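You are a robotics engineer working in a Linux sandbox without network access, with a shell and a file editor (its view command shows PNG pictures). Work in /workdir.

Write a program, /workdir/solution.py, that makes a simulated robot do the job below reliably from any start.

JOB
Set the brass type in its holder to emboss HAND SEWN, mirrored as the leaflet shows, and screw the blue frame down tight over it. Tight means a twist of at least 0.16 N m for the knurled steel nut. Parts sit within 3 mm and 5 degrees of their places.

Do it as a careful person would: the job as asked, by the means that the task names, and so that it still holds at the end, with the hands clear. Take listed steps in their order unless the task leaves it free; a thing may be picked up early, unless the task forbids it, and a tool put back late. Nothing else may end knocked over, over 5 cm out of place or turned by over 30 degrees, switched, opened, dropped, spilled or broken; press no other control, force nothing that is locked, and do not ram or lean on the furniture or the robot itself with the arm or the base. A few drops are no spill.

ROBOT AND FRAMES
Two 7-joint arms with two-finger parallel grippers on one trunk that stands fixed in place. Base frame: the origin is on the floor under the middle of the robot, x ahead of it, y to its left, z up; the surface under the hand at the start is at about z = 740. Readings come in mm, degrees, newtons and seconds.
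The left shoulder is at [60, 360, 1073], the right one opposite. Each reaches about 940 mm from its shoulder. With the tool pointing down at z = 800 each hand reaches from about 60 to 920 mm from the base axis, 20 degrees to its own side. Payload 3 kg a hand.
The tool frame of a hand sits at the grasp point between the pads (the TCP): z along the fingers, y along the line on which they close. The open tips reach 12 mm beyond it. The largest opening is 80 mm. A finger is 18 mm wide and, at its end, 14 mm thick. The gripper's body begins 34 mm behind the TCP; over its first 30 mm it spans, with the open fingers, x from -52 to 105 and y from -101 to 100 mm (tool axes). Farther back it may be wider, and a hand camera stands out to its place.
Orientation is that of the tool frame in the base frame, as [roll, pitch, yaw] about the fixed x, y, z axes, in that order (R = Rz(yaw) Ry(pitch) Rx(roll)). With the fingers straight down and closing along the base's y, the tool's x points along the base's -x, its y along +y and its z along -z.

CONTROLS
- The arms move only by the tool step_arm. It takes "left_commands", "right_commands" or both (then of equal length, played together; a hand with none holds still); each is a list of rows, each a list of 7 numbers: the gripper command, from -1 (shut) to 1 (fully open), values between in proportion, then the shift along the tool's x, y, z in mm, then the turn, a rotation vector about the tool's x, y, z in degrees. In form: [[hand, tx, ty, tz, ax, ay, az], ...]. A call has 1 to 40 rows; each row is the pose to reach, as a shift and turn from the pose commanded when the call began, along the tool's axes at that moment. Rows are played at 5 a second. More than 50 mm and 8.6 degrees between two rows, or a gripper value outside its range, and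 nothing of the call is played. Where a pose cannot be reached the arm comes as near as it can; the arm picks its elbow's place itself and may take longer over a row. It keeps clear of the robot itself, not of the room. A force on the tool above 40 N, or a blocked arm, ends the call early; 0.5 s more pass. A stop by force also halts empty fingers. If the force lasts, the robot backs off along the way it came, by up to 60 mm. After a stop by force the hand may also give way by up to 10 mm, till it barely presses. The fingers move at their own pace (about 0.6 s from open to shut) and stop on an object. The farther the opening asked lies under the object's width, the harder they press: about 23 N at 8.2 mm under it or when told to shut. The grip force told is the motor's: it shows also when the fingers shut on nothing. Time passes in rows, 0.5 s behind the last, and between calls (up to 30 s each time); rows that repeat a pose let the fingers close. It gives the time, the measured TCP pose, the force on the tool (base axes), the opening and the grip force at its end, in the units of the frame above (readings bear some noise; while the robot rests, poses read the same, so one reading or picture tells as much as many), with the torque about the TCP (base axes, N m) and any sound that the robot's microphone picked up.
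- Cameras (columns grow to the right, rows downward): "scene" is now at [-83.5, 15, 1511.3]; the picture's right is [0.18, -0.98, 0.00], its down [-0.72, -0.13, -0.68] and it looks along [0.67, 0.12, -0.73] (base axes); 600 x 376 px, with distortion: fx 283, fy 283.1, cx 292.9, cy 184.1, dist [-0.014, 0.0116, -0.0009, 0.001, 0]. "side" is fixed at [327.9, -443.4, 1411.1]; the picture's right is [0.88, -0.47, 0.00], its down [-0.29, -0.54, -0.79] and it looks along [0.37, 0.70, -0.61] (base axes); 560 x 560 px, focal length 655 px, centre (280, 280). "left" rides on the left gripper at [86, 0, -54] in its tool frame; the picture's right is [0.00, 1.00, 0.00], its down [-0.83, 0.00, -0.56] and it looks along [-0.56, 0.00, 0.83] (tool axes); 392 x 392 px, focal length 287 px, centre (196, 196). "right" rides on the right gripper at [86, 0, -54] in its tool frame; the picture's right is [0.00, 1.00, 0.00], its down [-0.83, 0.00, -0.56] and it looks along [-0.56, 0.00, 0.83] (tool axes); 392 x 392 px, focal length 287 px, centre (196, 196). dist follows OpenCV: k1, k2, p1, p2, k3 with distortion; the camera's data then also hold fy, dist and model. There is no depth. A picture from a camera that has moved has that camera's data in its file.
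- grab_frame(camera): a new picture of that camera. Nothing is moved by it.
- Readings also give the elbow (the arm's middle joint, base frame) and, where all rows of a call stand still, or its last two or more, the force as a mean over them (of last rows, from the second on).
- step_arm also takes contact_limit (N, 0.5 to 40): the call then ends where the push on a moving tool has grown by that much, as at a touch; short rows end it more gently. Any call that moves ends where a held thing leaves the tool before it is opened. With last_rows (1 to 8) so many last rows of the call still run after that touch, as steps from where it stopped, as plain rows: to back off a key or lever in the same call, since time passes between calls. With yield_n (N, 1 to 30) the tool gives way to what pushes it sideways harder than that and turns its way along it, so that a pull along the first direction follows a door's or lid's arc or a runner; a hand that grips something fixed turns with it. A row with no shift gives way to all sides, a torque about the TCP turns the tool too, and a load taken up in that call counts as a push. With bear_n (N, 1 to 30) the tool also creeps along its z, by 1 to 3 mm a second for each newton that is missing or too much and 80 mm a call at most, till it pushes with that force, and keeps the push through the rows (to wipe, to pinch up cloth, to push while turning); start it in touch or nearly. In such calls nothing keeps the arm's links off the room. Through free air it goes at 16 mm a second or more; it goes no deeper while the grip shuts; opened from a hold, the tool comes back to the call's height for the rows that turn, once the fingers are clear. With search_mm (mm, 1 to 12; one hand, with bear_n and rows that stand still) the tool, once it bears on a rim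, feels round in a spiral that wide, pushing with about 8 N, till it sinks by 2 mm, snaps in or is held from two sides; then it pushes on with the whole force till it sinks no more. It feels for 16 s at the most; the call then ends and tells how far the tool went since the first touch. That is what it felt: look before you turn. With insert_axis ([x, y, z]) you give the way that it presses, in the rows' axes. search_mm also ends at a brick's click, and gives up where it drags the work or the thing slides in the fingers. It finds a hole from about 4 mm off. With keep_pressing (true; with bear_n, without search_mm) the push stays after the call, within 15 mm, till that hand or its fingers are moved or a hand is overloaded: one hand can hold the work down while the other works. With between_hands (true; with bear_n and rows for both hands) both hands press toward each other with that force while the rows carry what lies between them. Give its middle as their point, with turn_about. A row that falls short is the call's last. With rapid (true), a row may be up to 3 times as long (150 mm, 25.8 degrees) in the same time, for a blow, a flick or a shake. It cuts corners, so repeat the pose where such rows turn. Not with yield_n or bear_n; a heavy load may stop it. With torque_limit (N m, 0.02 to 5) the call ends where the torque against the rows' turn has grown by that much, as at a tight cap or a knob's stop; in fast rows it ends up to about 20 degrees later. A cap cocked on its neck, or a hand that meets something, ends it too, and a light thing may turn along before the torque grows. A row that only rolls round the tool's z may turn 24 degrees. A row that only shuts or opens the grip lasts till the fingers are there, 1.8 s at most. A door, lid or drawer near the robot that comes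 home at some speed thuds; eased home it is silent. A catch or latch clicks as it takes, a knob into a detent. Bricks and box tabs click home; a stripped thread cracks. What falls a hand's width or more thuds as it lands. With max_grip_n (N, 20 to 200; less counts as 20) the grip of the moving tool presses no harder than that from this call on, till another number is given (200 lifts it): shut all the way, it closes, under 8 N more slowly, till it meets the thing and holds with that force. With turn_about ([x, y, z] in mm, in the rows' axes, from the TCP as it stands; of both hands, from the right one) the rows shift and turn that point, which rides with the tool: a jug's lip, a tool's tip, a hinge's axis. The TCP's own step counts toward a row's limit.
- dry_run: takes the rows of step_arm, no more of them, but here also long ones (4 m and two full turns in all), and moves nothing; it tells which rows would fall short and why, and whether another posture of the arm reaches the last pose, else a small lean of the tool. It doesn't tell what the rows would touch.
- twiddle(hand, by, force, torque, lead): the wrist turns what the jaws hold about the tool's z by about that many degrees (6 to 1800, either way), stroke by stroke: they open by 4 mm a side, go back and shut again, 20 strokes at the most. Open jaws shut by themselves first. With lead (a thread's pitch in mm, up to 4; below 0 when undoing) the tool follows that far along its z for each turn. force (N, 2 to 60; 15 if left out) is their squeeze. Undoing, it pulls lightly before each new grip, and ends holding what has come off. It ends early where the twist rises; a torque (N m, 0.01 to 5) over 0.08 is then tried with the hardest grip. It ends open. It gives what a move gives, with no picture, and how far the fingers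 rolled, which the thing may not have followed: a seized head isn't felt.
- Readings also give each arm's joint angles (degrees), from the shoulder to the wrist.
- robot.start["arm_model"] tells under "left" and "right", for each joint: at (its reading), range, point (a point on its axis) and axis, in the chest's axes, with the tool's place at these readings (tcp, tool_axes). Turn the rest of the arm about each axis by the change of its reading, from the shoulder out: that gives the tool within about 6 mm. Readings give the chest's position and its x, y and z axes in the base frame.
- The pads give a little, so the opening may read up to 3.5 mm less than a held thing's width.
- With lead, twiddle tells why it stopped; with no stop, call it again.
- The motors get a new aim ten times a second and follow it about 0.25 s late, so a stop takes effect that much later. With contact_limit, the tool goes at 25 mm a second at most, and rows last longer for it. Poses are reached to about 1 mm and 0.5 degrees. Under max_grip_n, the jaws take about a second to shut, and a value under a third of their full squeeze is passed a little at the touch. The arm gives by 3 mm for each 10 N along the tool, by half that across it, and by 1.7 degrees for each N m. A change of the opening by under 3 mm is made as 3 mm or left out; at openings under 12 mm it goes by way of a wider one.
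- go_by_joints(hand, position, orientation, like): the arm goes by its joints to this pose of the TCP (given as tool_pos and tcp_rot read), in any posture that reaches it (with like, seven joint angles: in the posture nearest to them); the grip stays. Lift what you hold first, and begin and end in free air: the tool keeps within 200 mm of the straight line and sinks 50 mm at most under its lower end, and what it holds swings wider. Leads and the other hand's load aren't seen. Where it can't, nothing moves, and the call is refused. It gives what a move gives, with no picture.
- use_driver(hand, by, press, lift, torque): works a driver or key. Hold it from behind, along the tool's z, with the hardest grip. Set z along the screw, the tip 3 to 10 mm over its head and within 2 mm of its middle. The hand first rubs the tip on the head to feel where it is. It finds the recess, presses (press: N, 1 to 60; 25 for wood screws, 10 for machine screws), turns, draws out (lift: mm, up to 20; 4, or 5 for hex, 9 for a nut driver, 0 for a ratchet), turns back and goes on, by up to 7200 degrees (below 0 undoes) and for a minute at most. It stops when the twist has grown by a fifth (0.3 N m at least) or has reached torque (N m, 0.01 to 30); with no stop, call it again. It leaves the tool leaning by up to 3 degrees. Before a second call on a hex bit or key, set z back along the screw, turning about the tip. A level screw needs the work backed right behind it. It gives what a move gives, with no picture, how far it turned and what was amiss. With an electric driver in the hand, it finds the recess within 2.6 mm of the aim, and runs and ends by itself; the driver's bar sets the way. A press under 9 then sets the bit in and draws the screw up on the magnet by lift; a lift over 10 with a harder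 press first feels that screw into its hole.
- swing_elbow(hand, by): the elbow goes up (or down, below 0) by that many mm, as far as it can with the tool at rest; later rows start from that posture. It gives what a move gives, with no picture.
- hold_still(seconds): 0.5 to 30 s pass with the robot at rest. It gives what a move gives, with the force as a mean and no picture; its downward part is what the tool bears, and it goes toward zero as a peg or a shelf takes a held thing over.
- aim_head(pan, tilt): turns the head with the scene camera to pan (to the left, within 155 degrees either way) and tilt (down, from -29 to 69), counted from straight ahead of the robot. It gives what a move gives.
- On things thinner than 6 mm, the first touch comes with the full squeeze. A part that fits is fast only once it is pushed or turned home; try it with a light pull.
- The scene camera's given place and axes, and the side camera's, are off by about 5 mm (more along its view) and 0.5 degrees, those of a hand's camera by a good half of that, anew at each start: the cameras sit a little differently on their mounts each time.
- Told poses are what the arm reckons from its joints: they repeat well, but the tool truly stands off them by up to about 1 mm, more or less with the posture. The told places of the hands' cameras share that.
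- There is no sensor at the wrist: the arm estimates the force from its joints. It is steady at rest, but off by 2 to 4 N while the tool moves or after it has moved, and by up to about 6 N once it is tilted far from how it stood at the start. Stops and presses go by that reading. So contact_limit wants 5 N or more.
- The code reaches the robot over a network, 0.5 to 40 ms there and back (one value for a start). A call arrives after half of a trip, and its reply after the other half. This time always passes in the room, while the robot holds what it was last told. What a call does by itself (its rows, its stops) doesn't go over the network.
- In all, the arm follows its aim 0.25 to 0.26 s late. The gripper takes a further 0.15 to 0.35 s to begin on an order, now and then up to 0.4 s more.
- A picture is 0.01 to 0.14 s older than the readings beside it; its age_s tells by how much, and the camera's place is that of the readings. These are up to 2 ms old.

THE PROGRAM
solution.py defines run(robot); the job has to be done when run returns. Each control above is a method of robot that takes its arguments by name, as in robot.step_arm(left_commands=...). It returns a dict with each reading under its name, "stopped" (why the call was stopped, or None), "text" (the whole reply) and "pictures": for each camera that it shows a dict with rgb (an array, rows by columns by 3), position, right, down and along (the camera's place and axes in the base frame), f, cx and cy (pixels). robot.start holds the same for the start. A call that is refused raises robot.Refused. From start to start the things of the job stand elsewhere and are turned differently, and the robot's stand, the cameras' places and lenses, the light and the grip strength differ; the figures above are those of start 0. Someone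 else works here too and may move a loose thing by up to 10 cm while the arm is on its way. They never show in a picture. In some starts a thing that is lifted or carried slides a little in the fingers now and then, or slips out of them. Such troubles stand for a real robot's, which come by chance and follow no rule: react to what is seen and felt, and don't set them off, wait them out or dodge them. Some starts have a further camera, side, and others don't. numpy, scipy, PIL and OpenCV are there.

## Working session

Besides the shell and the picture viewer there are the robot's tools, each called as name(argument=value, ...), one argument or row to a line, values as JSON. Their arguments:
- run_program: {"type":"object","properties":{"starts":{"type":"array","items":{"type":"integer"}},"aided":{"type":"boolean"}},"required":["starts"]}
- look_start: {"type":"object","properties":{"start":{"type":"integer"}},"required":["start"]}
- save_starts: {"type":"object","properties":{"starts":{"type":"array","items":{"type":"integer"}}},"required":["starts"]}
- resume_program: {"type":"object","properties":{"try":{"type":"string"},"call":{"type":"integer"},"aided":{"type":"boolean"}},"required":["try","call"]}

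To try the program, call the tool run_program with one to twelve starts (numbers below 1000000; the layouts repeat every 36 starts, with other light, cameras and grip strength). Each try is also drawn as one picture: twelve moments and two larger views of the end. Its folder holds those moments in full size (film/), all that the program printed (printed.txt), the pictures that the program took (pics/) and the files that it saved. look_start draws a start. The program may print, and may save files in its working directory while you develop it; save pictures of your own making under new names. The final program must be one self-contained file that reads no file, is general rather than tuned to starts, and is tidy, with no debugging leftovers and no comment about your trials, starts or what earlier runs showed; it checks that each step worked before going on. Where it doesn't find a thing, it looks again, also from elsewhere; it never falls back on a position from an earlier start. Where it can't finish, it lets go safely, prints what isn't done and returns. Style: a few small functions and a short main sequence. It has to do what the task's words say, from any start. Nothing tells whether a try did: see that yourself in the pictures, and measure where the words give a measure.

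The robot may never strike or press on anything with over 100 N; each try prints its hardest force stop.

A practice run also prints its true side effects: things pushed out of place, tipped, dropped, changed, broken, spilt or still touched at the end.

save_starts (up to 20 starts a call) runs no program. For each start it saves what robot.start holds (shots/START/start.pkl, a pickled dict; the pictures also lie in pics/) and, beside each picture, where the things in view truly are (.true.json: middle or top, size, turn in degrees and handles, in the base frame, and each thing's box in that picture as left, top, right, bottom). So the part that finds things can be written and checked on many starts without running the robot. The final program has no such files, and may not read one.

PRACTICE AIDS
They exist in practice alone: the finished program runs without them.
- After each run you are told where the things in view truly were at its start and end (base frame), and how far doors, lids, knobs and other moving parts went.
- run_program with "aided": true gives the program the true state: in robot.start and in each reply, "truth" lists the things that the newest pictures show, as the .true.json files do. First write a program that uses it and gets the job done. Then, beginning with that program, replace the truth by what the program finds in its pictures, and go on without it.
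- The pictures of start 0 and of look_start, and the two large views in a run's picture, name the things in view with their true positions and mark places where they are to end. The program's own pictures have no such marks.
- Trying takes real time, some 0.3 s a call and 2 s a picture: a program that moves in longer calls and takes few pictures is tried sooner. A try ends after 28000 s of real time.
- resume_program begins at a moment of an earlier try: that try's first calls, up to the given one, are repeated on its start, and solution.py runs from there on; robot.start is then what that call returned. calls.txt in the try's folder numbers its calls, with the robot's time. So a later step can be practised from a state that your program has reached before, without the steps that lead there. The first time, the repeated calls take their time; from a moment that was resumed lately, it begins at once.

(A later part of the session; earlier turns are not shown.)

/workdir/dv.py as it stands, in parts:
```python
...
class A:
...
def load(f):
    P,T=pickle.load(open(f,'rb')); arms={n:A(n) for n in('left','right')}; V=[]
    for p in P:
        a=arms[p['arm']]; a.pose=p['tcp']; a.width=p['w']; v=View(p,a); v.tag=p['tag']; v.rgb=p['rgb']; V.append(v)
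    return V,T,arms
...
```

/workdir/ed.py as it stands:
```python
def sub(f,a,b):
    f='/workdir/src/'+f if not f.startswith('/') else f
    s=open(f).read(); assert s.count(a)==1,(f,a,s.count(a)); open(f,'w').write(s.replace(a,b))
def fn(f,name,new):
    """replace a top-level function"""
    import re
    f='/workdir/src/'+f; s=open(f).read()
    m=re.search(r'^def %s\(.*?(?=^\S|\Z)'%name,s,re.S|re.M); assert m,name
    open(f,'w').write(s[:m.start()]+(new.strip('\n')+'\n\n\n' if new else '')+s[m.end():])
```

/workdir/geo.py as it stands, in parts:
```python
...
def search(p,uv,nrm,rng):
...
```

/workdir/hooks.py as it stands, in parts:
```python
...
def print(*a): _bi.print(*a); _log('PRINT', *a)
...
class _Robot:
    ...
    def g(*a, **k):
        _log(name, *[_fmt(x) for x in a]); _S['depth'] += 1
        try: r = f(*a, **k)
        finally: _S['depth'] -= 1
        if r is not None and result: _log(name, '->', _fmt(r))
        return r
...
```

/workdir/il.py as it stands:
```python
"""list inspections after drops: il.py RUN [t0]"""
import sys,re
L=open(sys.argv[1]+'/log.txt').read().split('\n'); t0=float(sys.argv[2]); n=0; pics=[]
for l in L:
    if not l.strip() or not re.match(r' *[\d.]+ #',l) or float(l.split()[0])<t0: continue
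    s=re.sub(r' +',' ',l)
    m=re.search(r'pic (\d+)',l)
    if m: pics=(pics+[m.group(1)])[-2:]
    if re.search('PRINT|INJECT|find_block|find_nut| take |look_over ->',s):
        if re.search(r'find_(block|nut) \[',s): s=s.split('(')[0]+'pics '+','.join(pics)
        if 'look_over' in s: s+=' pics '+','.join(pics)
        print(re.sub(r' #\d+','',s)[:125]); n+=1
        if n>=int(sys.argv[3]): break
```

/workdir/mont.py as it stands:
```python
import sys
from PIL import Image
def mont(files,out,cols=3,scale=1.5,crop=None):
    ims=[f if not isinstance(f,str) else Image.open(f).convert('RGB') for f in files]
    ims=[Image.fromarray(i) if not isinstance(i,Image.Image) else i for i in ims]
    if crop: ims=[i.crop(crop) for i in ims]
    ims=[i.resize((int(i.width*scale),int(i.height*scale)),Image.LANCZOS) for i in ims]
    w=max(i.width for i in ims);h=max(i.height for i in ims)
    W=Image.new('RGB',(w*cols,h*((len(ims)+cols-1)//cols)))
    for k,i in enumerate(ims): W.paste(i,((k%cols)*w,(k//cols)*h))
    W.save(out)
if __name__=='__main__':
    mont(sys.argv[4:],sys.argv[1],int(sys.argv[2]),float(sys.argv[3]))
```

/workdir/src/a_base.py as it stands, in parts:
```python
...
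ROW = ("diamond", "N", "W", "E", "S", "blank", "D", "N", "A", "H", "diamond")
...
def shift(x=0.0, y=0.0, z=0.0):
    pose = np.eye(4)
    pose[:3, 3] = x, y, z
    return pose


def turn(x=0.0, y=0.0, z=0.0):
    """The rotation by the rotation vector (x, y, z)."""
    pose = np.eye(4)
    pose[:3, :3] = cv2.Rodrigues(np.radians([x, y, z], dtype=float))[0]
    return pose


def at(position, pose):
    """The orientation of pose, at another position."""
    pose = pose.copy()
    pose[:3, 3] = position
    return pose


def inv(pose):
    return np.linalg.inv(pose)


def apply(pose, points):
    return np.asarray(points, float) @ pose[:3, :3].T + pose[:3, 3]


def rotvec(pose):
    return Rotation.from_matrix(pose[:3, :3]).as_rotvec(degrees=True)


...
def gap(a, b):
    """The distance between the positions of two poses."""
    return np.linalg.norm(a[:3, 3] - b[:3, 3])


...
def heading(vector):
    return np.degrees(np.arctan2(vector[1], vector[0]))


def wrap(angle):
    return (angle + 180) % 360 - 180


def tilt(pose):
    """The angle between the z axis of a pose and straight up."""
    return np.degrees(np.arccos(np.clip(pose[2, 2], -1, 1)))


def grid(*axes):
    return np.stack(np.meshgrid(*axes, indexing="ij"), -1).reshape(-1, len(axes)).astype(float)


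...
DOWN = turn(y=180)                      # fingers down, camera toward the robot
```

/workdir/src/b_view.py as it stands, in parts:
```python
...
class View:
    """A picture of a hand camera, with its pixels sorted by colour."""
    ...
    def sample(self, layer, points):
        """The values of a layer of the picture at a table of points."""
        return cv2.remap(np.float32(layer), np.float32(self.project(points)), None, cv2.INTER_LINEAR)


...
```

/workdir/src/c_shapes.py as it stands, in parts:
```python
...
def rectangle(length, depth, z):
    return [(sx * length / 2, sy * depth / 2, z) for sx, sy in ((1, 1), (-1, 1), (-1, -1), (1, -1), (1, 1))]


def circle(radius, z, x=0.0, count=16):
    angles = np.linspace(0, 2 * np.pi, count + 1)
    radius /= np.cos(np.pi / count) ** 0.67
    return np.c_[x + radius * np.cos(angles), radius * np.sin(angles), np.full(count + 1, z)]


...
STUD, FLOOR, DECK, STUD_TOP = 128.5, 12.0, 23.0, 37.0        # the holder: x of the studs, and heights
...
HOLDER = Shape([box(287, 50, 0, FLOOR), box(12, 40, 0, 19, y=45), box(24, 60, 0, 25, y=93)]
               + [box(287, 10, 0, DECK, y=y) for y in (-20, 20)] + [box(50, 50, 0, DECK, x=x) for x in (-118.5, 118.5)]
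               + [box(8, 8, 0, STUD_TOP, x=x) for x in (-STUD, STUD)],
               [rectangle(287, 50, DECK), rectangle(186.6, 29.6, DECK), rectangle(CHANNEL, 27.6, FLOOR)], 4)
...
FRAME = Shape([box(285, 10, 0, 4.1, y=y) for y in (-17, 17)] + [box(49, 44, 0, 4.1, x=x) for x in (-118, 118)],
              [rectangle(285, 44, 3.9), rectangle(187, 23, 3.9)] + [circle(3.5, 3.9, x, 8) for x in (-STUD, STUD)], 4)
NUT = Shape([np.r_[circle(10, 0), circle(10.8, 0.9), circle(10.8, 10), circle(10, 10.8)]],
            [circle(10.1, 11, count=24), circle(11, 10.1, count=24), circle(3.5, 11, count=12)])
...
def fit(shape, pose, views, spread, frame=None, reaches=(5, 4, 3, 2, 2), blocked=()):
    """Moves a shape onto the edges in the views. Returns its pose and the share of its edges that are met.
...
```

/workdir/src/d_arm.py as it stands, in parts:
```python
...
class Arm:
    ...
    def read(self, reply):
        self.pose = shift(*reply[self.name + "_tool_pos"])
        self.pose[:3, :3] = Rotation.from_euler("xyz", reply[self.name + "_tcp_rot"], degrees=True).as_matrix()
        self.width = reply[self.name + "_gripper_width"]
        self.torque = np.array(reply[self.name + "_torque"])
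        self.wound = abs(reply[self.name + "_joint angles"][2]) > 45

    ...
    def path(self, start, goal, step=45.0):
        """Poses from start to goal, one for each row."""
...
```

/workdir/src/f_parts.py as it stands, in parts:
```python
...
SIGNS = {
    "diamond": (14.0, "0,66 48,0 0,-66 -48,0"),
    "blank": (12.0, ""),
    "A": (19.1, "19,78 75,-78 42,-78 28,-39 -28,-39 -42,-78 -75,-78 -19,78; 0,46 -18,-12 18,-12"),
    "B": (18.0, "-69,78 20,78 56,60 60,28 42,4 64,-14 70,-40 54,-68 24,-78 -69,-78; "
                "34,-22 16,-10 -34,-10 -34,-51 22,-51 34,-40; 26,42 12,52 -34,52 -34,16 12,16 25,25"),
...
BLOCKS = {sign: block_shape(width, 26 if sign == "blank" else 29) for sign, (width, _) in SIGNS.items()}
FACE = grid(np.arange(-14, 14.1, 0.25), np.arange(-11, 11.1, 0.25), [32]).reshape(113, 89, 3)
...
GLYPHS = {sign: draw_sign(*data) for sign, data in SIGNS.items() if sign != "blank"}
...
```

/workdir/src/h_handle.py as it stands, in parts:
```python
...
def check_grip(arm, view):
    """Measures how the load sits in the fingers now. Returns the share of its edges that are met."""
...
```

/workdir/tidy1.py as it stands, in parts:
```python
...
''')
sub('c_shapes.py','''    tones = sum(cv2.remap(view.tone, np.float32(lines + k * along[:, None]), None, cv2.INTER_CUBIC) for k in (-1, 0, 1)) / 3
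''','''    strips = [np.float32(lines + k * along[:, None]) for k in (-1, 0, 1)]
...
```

View /workdir/v36.png

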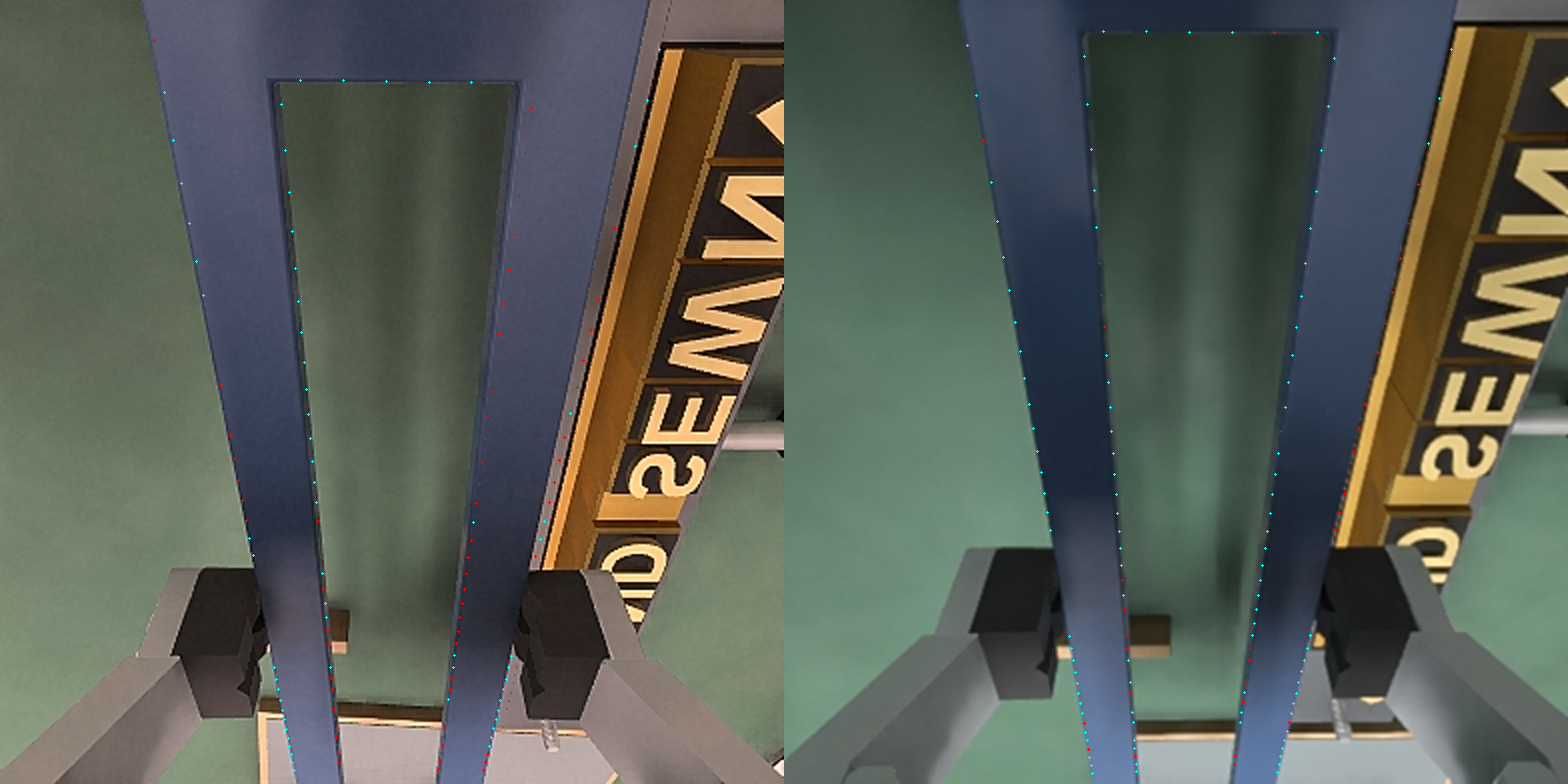

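```bash
cd /workdir && cat > fl.sh <<'E'
awk -v a=$2 -v b=$3 '$1>=a && $1<=b' runs/${1:0:3}_start${1:3}/log.txt | sed -e 's/ j \[[^]]*\]//' -e 's/  */ /g' -e 's/(left hand): the force on the tool.*//' | awk '/ fit /{c++; last=$0; next} {if(c){print last; c=0}; print}' | cut -c1-${4:-170}
E
bash fl.sh 032256 951 990 | head -40; echo; python3 il.py runs/032_start263 600 24; grep -n "left the" runs/032_start263/log.txt | cut -c1-120
```

```text
 951.1 #575 . l 2 [616.5 162.1 766.9] F [-0.2 1.3 1.7] Tz -0.05 w 55.4 0.0 
 952.6 #576 . l 5 [616.6 162.3 811.7] F [1.9 1. 0.1] Tz -0.03 w 55.4 0.1 
 954.0 #577 . l 2 [616.6 162.3 811.7] F [1.8 0.9 0.2] Tz -0.04 w 63.5 0.1 
 955.5 #578 . l 5 [616.4 162.1 856.7] F [ 1.3 0.5 -1.6] Tz -0.07 w 63.5 0.0 
 955.5 #578 find_holder_again 
 955.5 #578 look_over [763.7 150.9 758.5]
 959.6 #580 . l 18 [ 765.9 86.2 1009.9] F [0.7 1.1 1. ] Tz 0.01 w 79.6 0.1 
 959.6 #581 pic 134
 961.7 #582 . l 8 [ 569. 110.9 1009.1] F [1.2 0.2 2. ] Tz -0.01 w 79.6 0.1 
 961.7 #583 pic 135
 961.7 #583 look_over -> ( )
 961.7 #583 find_holder ( )
 961.7 #583 find_holder -> holder<[1227.5 360. -0. ] y-82.4 t0.0>
 961.7 #583 check_row 
 961.7 #583 check_row -> ()
 961.7 #583 set_frame 
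 961.7 #583 PRINT Setting right: the frame cannot be grasped where it seems to lie
 961.7 #583 recover the frame cannot be grasped where it seems to lie
 963.2 #584 . l 2 [ 569.1 110.9 1009.2] F [1.2 0.3 2. ] Tz -0.02 w 79.6 0.1 
 964.5 #585 . l 4 [ 569.5 111.5 1054.8] F [ 1.2 -0.4 0.2] Tz -0.11 w 79.6 0.0 
 964.5 #585 check_row 
 964.5 #585 check_row -> ()
 964.5 #585 look_over [616.9 144.3 756.1]
 967.6 #586 . l 12 [ 620.4 580.2 1080. ] F [ 2.1 1.1 -0.4] Tz 0.01 w 79.6 0.1 
 970.1 #587 UNWIND left [ 619.9 580.4 1079.7] [-19. 9. -3. 106. 0. 65. -22.] None
 973.8 #589 . l 16 [ 566.3 182.7 1011.7] F [ 1.7 -0.2 0.9] Tz -0.05 w 79.6 0.0 
 973.8 #590 pic 136
 975.9 #591 . l 8 [ 710.5 319.7 1010.9] F [1.2 0.9 1.3] Tz 0.05 w 79.6 0.1 
 975.9 #592 pic 137
 975.9 #592 look_over -> ( )
 975.9 #592 find_fallen_frame ( )
 975.9 #592 find_fallen_frame -> frame<[617.3 147.6 14. ] y-86.3 t0.0>
 975.9 #592 set_frame 
 975.9 #592 PRINT Setting right: the frame cannot be grasped where it seems to lie
 975.9 #592 recover the frame cannot be grasped where it seems to lie
 979.3 #593 . l 2 [ 710.4 319.7 1010.9] F [1.2 1.1 1.3] Tz 0.05 w 79.6 0.1 
 980.8 #594 . l 5 [ 710.1 319.8 1056.4] F [ 1.8 0.9 -0.5] Tz -0.08 w 79.6 0.0 
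 980.8 #594 check_row 
 980.8 #594 check_row -> ()
 980.8 #594 look_over [617.3 147.6 756.1]

 621.2 look_over -> ( ) pics 112,113
 626.0 find_block [932.5 552.5 740. ] pics 114,115
 626.0 find_block -> unread<[924.5 553.6 8.9] y-33.4 t90.0>
 626.0 PRINT Setting right: the unread cannot be grasped where it seems to lie
 644.4 look_over -> ( ) pics 117,118
 649.2 find_block [932.5 552.5 740. ] pics 119,120
 649.2 find_block -> unread<[925.1 554.2 8.1] y165.1 t90.0>
 649.2 PRINT Setting right: the unread cannot be grasped where it seems to lie
 666.3 look_over -> ( ) pics 122,123
 671.1 find_block [940. 555. 740.] pics 124,125
 671.1 find_block -> unread<[926. 553.8 8.1] y164.2 t90.0>
 671.1 PRINT Setting right: the unread cannot be grasped where it seems to lie
 688.6 look_over -> ( ) pics 127,128
 693.5 find_block [932.5 552.5 740. ] pics 129,130
 693.5 find_block -> unread<[924.9 553.6 8.9] y-32.0 t90.0>
 693.5 PRINT Setting right: the unread cannot be grasped where it seems to lie
 711.8 look_over -> ( ) pics 132,133
 716.6 find_block [932.5 552.5 740. ] pics 134,135
 716.6 find_block -> unread<[925.4 553.8 8.1] y157.1 t90.0>
 716.6 PRINT Setting right: the unread cannot be grasped where it seems to lie
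 734.8 look_over -> ( ) pics 137,138
 739.6 find_block [932.5 552.5 740. ] pics 139,140
 739.6 find_block -> unread<[924.9 553.4 8.9] y-30.2 t90.0>
 739.6 PRINT Setting right: the unread cannot be grasped where it seems to lie
1297: 419.2 #253     . l 21  [859.1 498.4 836.5] F [-0.2  1.1  1.9] Tz 0.05 w 0.0 29.4 j [ -22   58   18   71  -33   36 
```

```bash
cd /workdir && export OMP_NUM_THREADS=1 OPENBLAS_NUM_THREADS=1 && ls runs/*/state13.z | wc -l; ls runs/*/state5.z | cut -d/ -f2 | cut -c1-3 | sort | uniq -c | tr '\n' ' '; nproc; free -g | head -2; cat ob.py | head -30; grep -h "lower  <\[ *0\. *0\. 23" -A40 runs/02[2-5]*/log.txt runs/032*/log.txt | grep -c "lower ->"
```

```text
47
      1 016       6 019       5 020       9 021      12 022       6 024      12 025       1 028      12 032 1
               total        used        free      shared  buff/cache   available
Mem:               3           0           3           0           0           3
"""offline bench from a state file"""
import pickle,zlib,glob,sys,time,os
from types import SimpleNamespace as NS
for f in sorted(glob.glob('/workdir/src/*.py')): exec(compile(open(f).read(),f,'exec'))
np.set_printoptions(precision=1,suppress=True,linewidth=170)
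def _unpack(x):
    if isinstance(x, dict): n, s, p = x['_thing']; return Thing(n, BLOCKS.get(s) or globals()[s], p)
    if isinstance(x, (list, tuple)): return type(x)(_unpack(y) for y in x)
    return x
def bench_of(f):
    st=pickle.loads(zlib.decompress(open(f,'rb').read())); b=Bench.__new__(Bench)
    vars(b).update({a:_unpack(v) for a,v in st['bench'].items() if a!='needed'}); b.arms=[]
    for d in st['arms']:
        a=Arm.__new__(Arm); vars(a).update(d); a.load=None; b.arms.append(a)
    b.left,b.right=b.arms; b.can_visit=lambda arm,goals: all(map(arm.reaches,goals))
    return b
def mk(name,p,yaw,R=None):
    return Thing(name,BLOCKS.get(name,NUT),shift(*p)@turn(z=yaw)@(np.eye(4) if R is None else R))
34
```

```bash
cd /workdir && export OMP_NUM_THREADS=1 OPENBLAS_NUM_THREADS=1 && cat > mks.py <<'P'
"""collect seated / frame-hover cases"""
import pickle,zlib,glob,re,os
import numpy as np
C=[];F=[]
for d in sorted(glob.glob('runs/02[1245]_*')+glob.glob('runs/032_*')):
    if not os.path.exists(d+'/pics.pkl'): continue
    P=pickle.load(open(d+'/pics.pkl','rb')); L=open(d+'/log.txt').read()
    first=next(p for p in P if p['arm']=='left')
    def st(k):
        f=d+'/state%d.z'%k
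        return pickle.loads(zlib.decompress(open(f,'rb').read())) if os.path.exists(f) else None
    slim=lambda p:{k:v for k,v in p.items() if k!='fits'}
    for k in range(2,14):
        s=st(k)
        if not s: continue
        i=max(i for i,p in enumerate(P) if p['n']<=s['n'])
        C.append(dict(id=d[5:8]+d[14:]+':%d'%i,first=slim(first) if k==2 else None,run=d,pic=slim(P[i]),holder=s['bench']['holder']['_thing'][2],fitted=[(a['_thing'][0],b) for a,b in s['bench']['fitted']]))
        if k==12:
            m=re.search(r'take  frame<.*?G\(left <\[(.*?)\] y(\S+) t.*?hover  <\[ *-?0\. +-?0\. +23\.\] y(\S+) .*?pic (\d+)(.*?)(lower ->|PRINT)',L,re.S)
            if m:
                j=int(m.group(4)); F.append(dict(C[-1],id=d[5:8]+d[14:]+':%d'%j,pic=slim(P[j]),fits=[f[1] for f in P[j]['fits']],take=slim(P[j-1]),frame=P[j-1]['fits'][-1][1],tries=m.group(5).count('contact_limit'),ok=m.group(6)!='PRINT',after=slim(P[j+1]) if j+1<len(P) else None))
pickle.dump((C,F),open('scases.pkl','wb')); print(len(C),len(F),[(f['id'],f['tries']) for f in F if f['tries']>1])
P
python3 mks.py
```

```text
555 37 [('022191:100', 3), ('022205:99', 8), ('022207:90', 9), ('022211:95', 3), ('022215:102', 2), ('025232:94', 3), ('025238:124', 6), ('025239:110', 9), ('025240:125', 3), ('032254:86', 3), ('032256:133', 9), ('032257:108', 9), ('032259:91', 3), ('032260:86', 6)]
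```

```bash
cd /workdir && export OMP_NUM_THREADS=1 OPENBLAS_NUM_THREADS=1 && cat > t34.py <<'P'
from dv import *
C,F=pickle.load(open('scases.pkl','rb'))
FIRST={c['run']:c['first'] for c in C if c['first']}
BAL={}
def mkv(p,run):
    def mk(p,bal):
        p=dict(p,rgb=cv2.imdecode(p['rgb'],1)); b=A(p['arm']); b.balance=bal; b.pose=p['tcp']; b.width=p['w']; b.lens=p['lens']
        v=View(p,b); v.rgb=p['rgb']; v.p=p; return v
    if run not in BAL: BAL[run]=mk(FIRST.get(run,p),None).arm.balance
    return mk(p,BAL[run])
if __name__=='__main__':
  for f in F:
    fits=f['fits']; T=f['pic']['tcp']; g=[inv(T)@p for p in fits[:-2]]
    h=[inv(f['holder'])@p for p in fits[-2:]]
    tr=[t for t in f['pic']['truth'] if 'blue' in t['name']]
    t=apply(inv(T),tr[0]['centre']) if tr else None
    print(f['id'],f['tries'],'n',len(g),'held',g[1][:3,3].round(1),rotvec(g[1]@turn(y=180)@turn(z=180*(abs(rotvec(g[1]@turn(y=180))[2])>90))).round(1),'true',None if t is None else t.round(1),'holder dy %.1f | dy %.1f yaw %.2f'%(h[0][1,3],h[1][1,3],rotvec(h[1])[2]))
P
python3 t34.py
```

```text
021154:86 1 n 30 held [-13.5  -0.4  12.2] [ 0.2  0.  -0.3] true [-13.7   0.4  10.3] holder dy 0.9 | dy 0.2 yaw -0.54
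021157:103 1 n 30 held [-13.6   0.1  12.8] [-0.   0.2 -0.1] true [-12.7  -0.1   9.9] holder dy 0.1 | dy 0.0 yaw -0.74
021159:91 1 n 30 held [-13.7  -0.6  13. ] [ 0.2 -0.   0.2] true [-14.    0.2  10.6] holder dy 0.7 | dy -0.1 yaw -0.68
022183:100 1 n 30 held [-14.4   0.4  12.1] [-0.1  0.1  0. ] true [-13.8  -0.1   9.9] holder dy -1.1 | dy -1.2 yaw -0.19
022191:100 3 n 30 held [-13.8   0.3  12.1] [-0.1  0.5  0.1] true [-14.9   0.1  10.1] holder dy 0.7 | dy 0.1 yaw -0.76
022198:86 1 n 30 held [-13.9  -0.   12. ] [-0.1  0.6  0.5] true [-15.1  -0.2   9.5] holder dy 1.0 | dy 0.2 yaw -0.54
022203:88 1 n 30 held [-14.1  -0.3  12.4] [0.2 0.1 0.1] true [-15.4   0.4  10.4] holder dy 0.5 | dy 0.4 yaw -0.13
022204:91 1 n 30 held [-13.8  -0.9  12.1] [ 0.3 -0.1 -0.1] true [-13.    0.    9.4] holder dy 0.3 | dy -0.8 yaw -0.69
022205:99 8 n 30 held [-13.3   0.2  12.3] [-0.1 -0.2  0.1] true [-14.    0.4  10.3] holder dy 1.0 | dy -0.2 yaw -0.98
022207:90 9 n 30 held [-13.2   0.8  12.3] [-0.3  0.5  0.1] true [-14.1   0.7  10.3] holder dy -1.5 | dy -1.4 yaw 0.46
022208:86 1 n 30 held [-13.1   0.3  12.3] [-0.   0.4  0.2] true [-13.   -0.4   9.7] holder dy 0.6 | dy 0.3 yaw -0.69
022211:95 3 n 30 held [-13.8   0.3  11.8] [-0.2 -0.1  0.3] true [-14.5   0.5   9.2] holder dy 1.1 | dy 0.1 yaw -0.88
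022212:119 1 n 30 held [-13.9  -0.1  13.6] [0.  0.5 0.4] true [-15.3  -0.   10.9] holder dy 0.2 | dy -0.5 yaw -0.60
022214:88 1 n 30 held [-13.8  -0.8  12.3] [ 0.4 -0.3 -0.2] true [-14.9  -0.5   9.9] holder dy 0.0 | dy -0.7 yaw -0.52Traceback (most recent call last):
  File "/workdir/t34.py", line 17, in <module>
    print(f['id'],f['tries'],'n',len(g),'held',g[1][:3,3].round(1),rotvec(g[1]@turn(y=180)@turn(z=180*(abs(rotvec(g[1]@turn(y=180))[2])>90))).round(1),'true',None if t is None else t.round(1),'holder dy %.1f | dy %.1f yaw %.2f'%(h[0][1,3],h[1][1,3],rotvec(h[1])[2]))
                                               ~^^^
IndexError: list index out of range
```

```bash
cd /workdir && export OMP_NUM_THREADS=1 OPENBLAS_NUM_THREADS=1 && python3 - <<'P'
from ed import *
sub('c_shapes.py','''              [rectangle(285, 44, 3.9), rectangle(187, 23, 3.9)] + [circle(3.5, 3.9, x, 8) for x in (-STUD, STUD)], 4)''',
'''              [rectangle(285, 44, 3.9), rectangle(187, 23, 3.9)] + [circle(3.5, 3.9, x, 8) for x in (-STUD, STUD)]
              + [grid([x], range(-9, 10), [3.9]) for x in (-93.5, 93.5)], 4)''')
P
cat > t35.py <<'P'
from t34 import *
import ob
for f in F:
    v=mkv(f['pic'],f['run']); T=v.tool
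    fits=f['fits']; g=inv(T)@fits[0]
    spin=180*(abs(wrap(heading(g[:,0])))<90)
    grip=turn(z=spin)@shift(-14,0,12.4)@DOWN
    arm=NS(grip=grip,load=NS(shape=ob.FRAME)); met=ob.check_grip(arm,v); e=inv(arm.grip)
    tr=[t for t in f['pic']['truth'] if 'blue' in t['name']]
    print(f['id'],f['tries'],'met %.2f'%met,e[:3,3].round(1),rotvec(inv(grip)@arm.grip).round(1),'true',apply(inv(T),tr[0]['centre']).round(1) if tr else None)
P
python3 t35.py
```

```text
021154:86 1 met 0.73 [-13.4  -0.4  12.3] [-0.2 -0.1  0.3] true [-13.7   0.4  10.3]
021157:103 1 met 0.80 [-13.6   0.1  12.5] [ 0.  -0.   0.1] true [-12.7  -0.1   9.9]
021159:91 1 met 0.72 [-13.7  -0.7  12.5] [-0.2  0.3 -0.2] true [-14.    0.2  10.6]
022183:100 1 met 0.68 [-14.4   0.4  12.2] [ 0.1 -0.1 -0. ] true [-13.8  -0.1   9.9]
022191:100 3 met 0.66 [-13.8   0.3  12.3] [ 0.1 -0.6 -0.1] true [-14.9   0.1  10.1]
022198:86 1 met 0.63 [-13.8  -0.1  12.3] [ 0.1 -0.8 -0.5] true [-15.1  -0.2   9.5]
022203:88 1 met 0.65 [-14.   -0.3  12.4] [-0.2 -0.1 -0.1] true [-15.4   0.4  10.4]
022204:91 1 met 0.67 [-13.8  -0.9  12.5] [-0.4 -0.   0.1] true [-13.    0.    9.4]
022205:99 8 met 0.75 [-13.2   0.2  12.3] [ 0.1  0.2 -0.1] true [-14.    0.4  10.3]
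022207:90 9 met 0.68 [-13.1   0.8  12.3] [ 0.3 -0.5 -0.1] true [-14.1   0.7  10.3]
022208:86 1 met 0.67 [-13.1   0.3  12.3] [ 0.  -0.5 -0.2] true [-13.   -0.4   9.7]
022211:95 3 met 0.64 [-13.8   0.3  12.2] [ 0.1 -0.1 -0.4] true [-14.5   0.5   9.2]
022212:119 1 met 0.58 [-13.8  -0.1  12.5] [ 0.1 -0.2 -0.4] true [-15.3  -0.   10.9]
022214:88 1 met 0.67 [-13.8  -0.8  12.4] [-0.4  0.3  0.2] true [-14.9  -0.5   9.9]Traceback (most recent call last):
  File "/workdir/t35.py", line 5, in <module>
    fits=f['fits']; g=inv(T)@fits[0]
                             ~~~~^^^
IndexError: list index out of range
```

```bash
cd /workdir && export OMP_NUM_THREADS=1 OPENBLAS_NUM_THREADS=1 && cat > t36.py <<'P'
from t34 import *
R=[]
def shp(n): return BLOCKS.get(n,FRAME)
extra=[]
for c in C:
    if len(c['fitted'])>11: continue
    v=mkv(c['pic'],c['run']); H=c['holder']; name,place=c['fitted'][-1]; goal=H@place
    others=[(HOLDER,H)]+[(shp(n),H@p) for n,p in c['fitted'][:-1]]
    def meas(name,goal,others):
        sh=BLOCKS[name]
        near,mn=fit(sh,goal,[v],(1,1,.3,.3,.3,1),reaches=(3,2,2),blocked=others)
        down,up=[fit(sh,goal,[v],(2,2,p,p,p,2),reaches=(7,5,4,3,2),blocked=others) for p in (.3,2)]
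        pose,met=down if down[1]>up[1]-.1 else up
        g=0
        if name!='blank':
            gl=GLYPHS[name]; face=v.sample(v.tone[...,0],apply(goal,FACE)); e=(len(FACE)-len(gl))//2-7
            g=cv2.matchTemplate(face[e:len(FACE)-e],gl,cv2.TM_CCOEFF_NORMED).max()
        top=grid(np.linspace(-.35,.35,7)*SIGNS[name][0],np.linspace(-8,8,9),[26])
        br=v.sample(v.brass,apply(goal,top)[None]).mean()
        return mn,gap(near,goal),met,gap(pose,goal),tilt(pose),g,br
    r=dict(id=c['id'],name=name,pos=meas(name,goal,others))
    k=len(c['fitted'])
    if k<11:
        n2=ROW[k]; g2=H@at(place[:3,3]+[(SIGNS[name][0]+SIGNS[n2][0])/2,0,0],np.eye(4))
        r['next']=meas(n2,g2,others+[(shp(name),goal)]); r['n2']=n2
    r['gap']=meas(name,H@shift(-4)@place,others[:-1] if k>1 else others)
    r['high']=meas(name,shift(z=-6)@goal,others)
    if k>1:
        n0,p0=c['fitted'][-2]; r['prev']=meas(n0,H@p0,others[:-1]+[(shp(name),goal)]); r['n0']=n0
    R.append(r)
pickle.dump(R,open('sres.pkl','wb'))
for key in ('pos','next','gap','high','prev'):
    for blank in (0,1):
        X=np.array([r[key] for r in R if key in r and (r[{'next':'n2','prev':'n0'}.get(key,'name')]=='blank')==blank])
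        print(key,'blank' if blank else 'sign',len(X),'cols: near met, gap | met, gap, tilt | glyph, brass')
        for q in (0,2,50,98,100): print('   ',q,np.percentile(X,q,axis=0).round(2))
P
time python3 t36.py
```

```text
pos sign 470 cols: near met, gap | met, gap, tilt | glyph, brass
    0 [0.47 0.03 0.47 0.06 0.   0.6  0.32]
    2 [0.53 0.09 0.52 0.12 0.01 0.76 0.47]
    50 [0.66 0.45 0.66 0.62 0.03 0.88 0.69]
    98 [0.81 1.03 0.81 2.39 2.65 0.95 0.89]
    100 [0.83 1.61 0.83 2.94 4.17 0.97 0.99]
pos blank 49 cols: near met, gap | met, gap, tilt | glyph, brass
    0 [0.35 0.12 0.48 0.12 0.   0.   0.78]
    2 [0.57 0.13 0.51 0.16 0.   0.   0.89]
    50 [0.66 0.4  0.66 0.52 0.02 0.   1.  ]
    98 [0.72 0.97 0.73 2.25 0.85 0.   1.  ]
    100 [0.73 1.14 0.74 2.64 1.24 0.   1.  ]
next sign 432 cols: near met, gap | met, gap, tilt | glyph, brass
    0 [ 0.23  0.03  0.29  0.08  0.   -0.12  0.  ]
    2 [0.31 0.21 0.34 0.54 0.01 0.03 0.  ]
    50 [0.43 0.79 0.46 1.77 0.04 0.31 0.01]
    98 [0.58 1.52 0.6  4.57 2.09 0.46 0.99]
    100 [0.66 1.75 0.67 9.24 3.03 0.48 1.  ]
next blank 50 cols: near met, gap | met, gap, tilt | glyph, brass
    0 [0.23 0.09 0.22 0.68 0.   0.   0.  ]
    2 [0.24 0.13 0.24 0.72 0.   0.   0.  ]
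    50 [0.37 0.65 0.43 1.31 0.02 0.   0.05]
    98 [0.47 1.06 0.5  2.58 0.12 0.   1.  ]
    100 [0.48 1.3  0.51 3.91 2.82 0.   1.  ]
gap sign 470 cols: near met, gap | met, gap, tilt | glyph, brass
    0 [ 0.33  0.04  0.34  0.07  0.   -0.01  0.4 ]
    2 [0.37 0.11 0.41 0.14 0.01 0.07 0.56]
    50 [0.5  0.47 0.53 1.01 0.04 0.57 0.76]
    98 [0.63 1.44 0.79 4.02 2.52 0.84 0.96]
    100 [0.68 1.99 0.84 5.31 3.92 0.93 1.  ]
gap blank 49 cols: near met, gap | met, gap, tilt | glyph, brass
    0 [0.33 0.07 0.38 0.79 0.01 0.   0.79]
    2 [0.33 0.07 0.39 1.21 0.02 0.   0.83]
    50 [0.4  0.28 0.54 3.47 0.06 0.   0.95]
    98 [0.47 0.78 0.64 4.3  2.23 0.   0.98]
    100 [0.5  0.92 0.65 4.35 2.55 0.   0.98]
high sign 470 cols: near met, gap | met, gap, tilt | glyph, brass
    0 [ 0.24  0.03  0.32  0.35  0.   -0.1   0.46]
    2 [ 0.28  0.13  0.42  0.57  0.01 -0.06  0.6 ]
    50 [0.52 0.75 0.58 1.88 0.04 0.2  0.78]
    98 [0.64 1.27 0.71 4.8  2.26 0.58 1.  ]
    100 [0.67 1.62 0.77 6.08 3.53 0.66 1.  ]
high blank 49 cols: near met, gap | met, gap, tilt | glyph, brass
    0 [0.24 0.08 0.39 1.23 0.   0.   0.72]
    2 [0.25 0.09 0.41 1.37 0.02 0.   0.8 ]
    50 [0.37 0.75 0.64 4.54 0.04 0.   0.94]
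    98 [0.46 1.01 0.71 5.06 1.18 0.   0.98]
    100 [0.46 1.09 0.75 5.11 1.38 0.   0.99]
prev sign 419 cols: near met, gap | met, gap, tilt | glyph, brass
    0 [0.44 0.06 0.49 0.06 0.   0.58 0.4 ]
    2 [0.52 0.12 0.54 0.15 0.01 0.63 0.51]
    50 [0.64 0.47 0.67 0.88 0.04 0.91 0.74]
    98 [0.76 1.04 0.77 2.65 1.85 0.96 0.91]
    100 [0.79 1.29 0.8  2.98 2.74 0.97 1.  ]
prev blank 46 cols: near met, gap | met, gap, tilt | glyph, brass
    0 [0.38 0.08 0.52 0.09 0.01 0.   0.96]
    2 [0.49 0.08 0.54 0.09 0.01 0.   0.98]
    50 [0.61 0.37 0.64 0.69 0.02 0.   1.  ]
    98 [0.71 1.03 0.74 2.58 1.15 0.   1.  ]
    100 [0.73 1.06 0.79 3.03 1.51 0.   1.  ]
real	0m57.292s
user	0m57.036s
sys	0m0.088s
```

```bash
cd /workdir && export OMP_NUM_THREADS=1 OPENBLAS_NUM_THREADS=1 && sed -i 's/for k in range(2,14)/for k in range(2,15)/' mks.py && python3 mks.py >/dev/null && sed -i 's/^for f in F:/for f in [f for f in F if f["fits"]][14:]:/' t35.py && python3 t35.py | cut -c1-90; cat > t37.py <<'P'
from t34 import *
R=pickle.load(open('sres.pkl','rb'))
print('pos blank low', sorted((round(r['pos'][0],2),round(r['pos'][6],2),r['id']) for r in R if r['name']=='blank')[:4])
print('absent blank high', sorted((round(r['next'][0],2),round(r['next'][6],2)) for r in R if r.get('n2')=='blank')[-12:])
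print('pos sign low', sorted((round(r['pos'][5],2),r['name'],r['id']) for r in R if r['name']!='blank')[:8])
def shp(n): return BLOCKS.get(n) or dict(frame=FRAME,nut=NUT)[n]
out={'frame':[],'nut':[]}
for c in C:
    if len(c['fitted'])<12: continue
    v=mkv(c['pic'],c['run']); H=c['holder']; name,place=c['fitted'][-1]
    others=[(HOLDER,H)]+[(shp(n),H@p) for n,p in c['fitted'][:-1]]
    row=[]
    for goal in (H@place, shift(z=-6)@H@place):
        down,up=[fit(shp(name),goal,[v],(2,2,p,p,p,2),reaches=(7,5,4,3,2),blocked=others) for p in (.3,2)]
        pose,met=down if down[1]>up[1]-.1 else up
        row+=[met,gap(pose,goal),tilt(pose)]
    out[name].append(row)
for k,X in out.items():
    print(k,len(X),'met gap tilt | if 6 mm high')
    for q in (0,5,50,95,100): print('   ',q,np.percentile(X,q,axis=0).round(2))
P
python3 t37.py
```

```text
024224:96 1 met 0.67 [-12.9  -0.6  12.3] [-0.3  0.1  0.1] true [-13.3   0.9   9.7]
025232:94 3 met 0.67 [-13.7  -0.3  12.6] [-0.2 -0.2  0.1] true [14.7  0.2 10. ]
025233:93 1 met 0.73 [-13.8  -0.5  11.4] [-0.3  0.3  0.2] true [-15.    0.3   9.4]
025234:131 1 met 0.64 [-14.6  -0.7  13. ] [-0.4  0.9 -0.6] true [-15.8  -0.3  10.2]
025235:144 1 met 0.63 [-14.    0.3  12.3] [ 0.2 -0.5 -0.2] true [-13.5   0.2   9.7]
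025237:110 1 met 0.68 [-13.8  -0.3  12.3] [-0.1 -0.1 -0.2] true [-14.3   0.1  10. ]
025238:124 6 met 0.56 [-12.4  -0.7  12.4] [-0.3 -0.1 -0.1] true [14.8 -0.4 10.4]
025239:110 9 met 0.51 [-12.4   0.8  12.4] [ 0.4 -0.2  0.1] true [10.6  0.2  9.4]
025240:125 3 met 0.54 [-13.8   0.3  12.3] [ 0.1 -0.2 -0.3] true [13.3  0.5  9. ]
025241:88 1 met 0.64 [-14.3  -0.6  12.5] [-0.3  0.3 -0.1] true [-15.9  -0.1   9.8]
025242:157 1 met 0.62 [-15.6  -0.7  12.3] [-0.2 -0.  -0.1] true [14.4 -0.  10.1]
032252:83 1 met 0.70 [-14.8  -0.3  12.4] [-0.3 -0.1  0.1] true [-14.6  -0.4   9.6]
032253:166 1 met 0.62 [-13.6  -0.1  12.4] [-0.1 -0.7  0.2] true [-14.4   0.    9.7]
032254:86 3 met 0.73 [-13.4  -0.1  12.3] [-0.1 -0.2 -0.2] true [-13.6  -0.2   9.8]
032255:96 1 met 0.73 [-13.8  -0.1  12.4] [-0.2 -0.2 -0.1] true [-14.    0.    9.7]
032256:133 9 met 0.70 [-13.3  -0.8  12.9] [-0.4  0.2  0.1] true [-13.2   0.1  10.7]
032257:108 9 met 0.68 [-13.7   0.1  12.4] [ 0.1 -0.3 -0.1] true [-14.6   0.   10.6]
032258:103 1 met 0.68 [-13.9  -0.9  12.3] [-0.4 -0.   0.1] true [-14.5  -0.3  10.4]
032259:91 3 met 0.72 [-13.8  -0.5  12.3] [-0.2 -0.5 -0. ] true [-14.    0.    9.5]
032260:86 6 met 0.64 [-13.3   0.1  12.4] [-0.  -0.2 -0.2] true [-14.5  -0.4   9.6]
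032261:84 1 met 0.67 [-13.6  -0.9  12.4] [-0.4  0.6  0. ] true [-14.    1.2   9.6]
032262:103 1 met 0.68 [-13.8  -0.7  12.4] [-0.3  0.5 -0.2] true [-13.7  -0.5  10.2]
pos blank low [(np.float64(0.35), np.float32(0.97), '021160:65'), (np.float64(0.57), np.float32(1.0), '032258:83'), (np.float64(0.6), np.float32(1.0), '032257:78'), (np.float64(0.61), np.float32(0.96), '022204:66')]
absent blank high [(np.float64(0.42), np.float32(0.0)), (np.float64(0.42), np.float32(0.0)), (np.float64(0.42), np.float32(0.02)), (np.float64(0.42), np.float32(0.04)), (np.float64(0.42), np.float32(0.09)), (np.float64(0.43), np.float32(0.05)), (np.float64(0.43), np.float32(0.07)), (np.float64(0.44), np.float32(0.08)), (np.float64(0.46), np.float32(0.03)), (np.float64(0.46), np.float32(0.04)), (np.float64(0.47), np.float32(0.02)), (np.float64(0.48), np.float32(0.05))]
pos sign low [(np.float32(0.6), 'W', '021160:56'), (np.float32(0.64), 'diamond', '025238:119'), (np.float32(0.72), 'diamond', '025238:56'), (np.float32(0.74), 'diamond', '021157:101'), (np.float32(0.75), 'diamond', '022198:84'), (np.float32(0.75), 'diamond', '022203:86'), (np.float32(0.76), 'W', '024224:54'), (np.float32(0.76), 'diamond', '021158:45')]
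frame 36 met gap tilt | if 6 mm high
    0 [0.59 0.19 0.01 0.   0.   0.  ]
    5 [0.69 0.33 0.02 0.   0.   0.  ]
    50 [0.8  0.67 0.1  0.67 0.63 0.  ]
    95 [0.87 1.7  0.23 0.83 1.78 0.04]
    100 [0.9  2.17 1.28 0.86 6.36 0.13]
nut 36 met gap tilt | if 6 mm high
    0 [0.55 0.23 0.02 0.27 1.04 0.  ]
    5 [0.59 0.65 0.03 0.31 2.7  0.01]
    50 [0.72 1.77 0.05 0.61 4.25 0.03]
    95 [0.76 2.84 0.06 0.7  5.21 2.25]
    100 [0.76 2.86 0.07 0.72 5.32 2.33]
```

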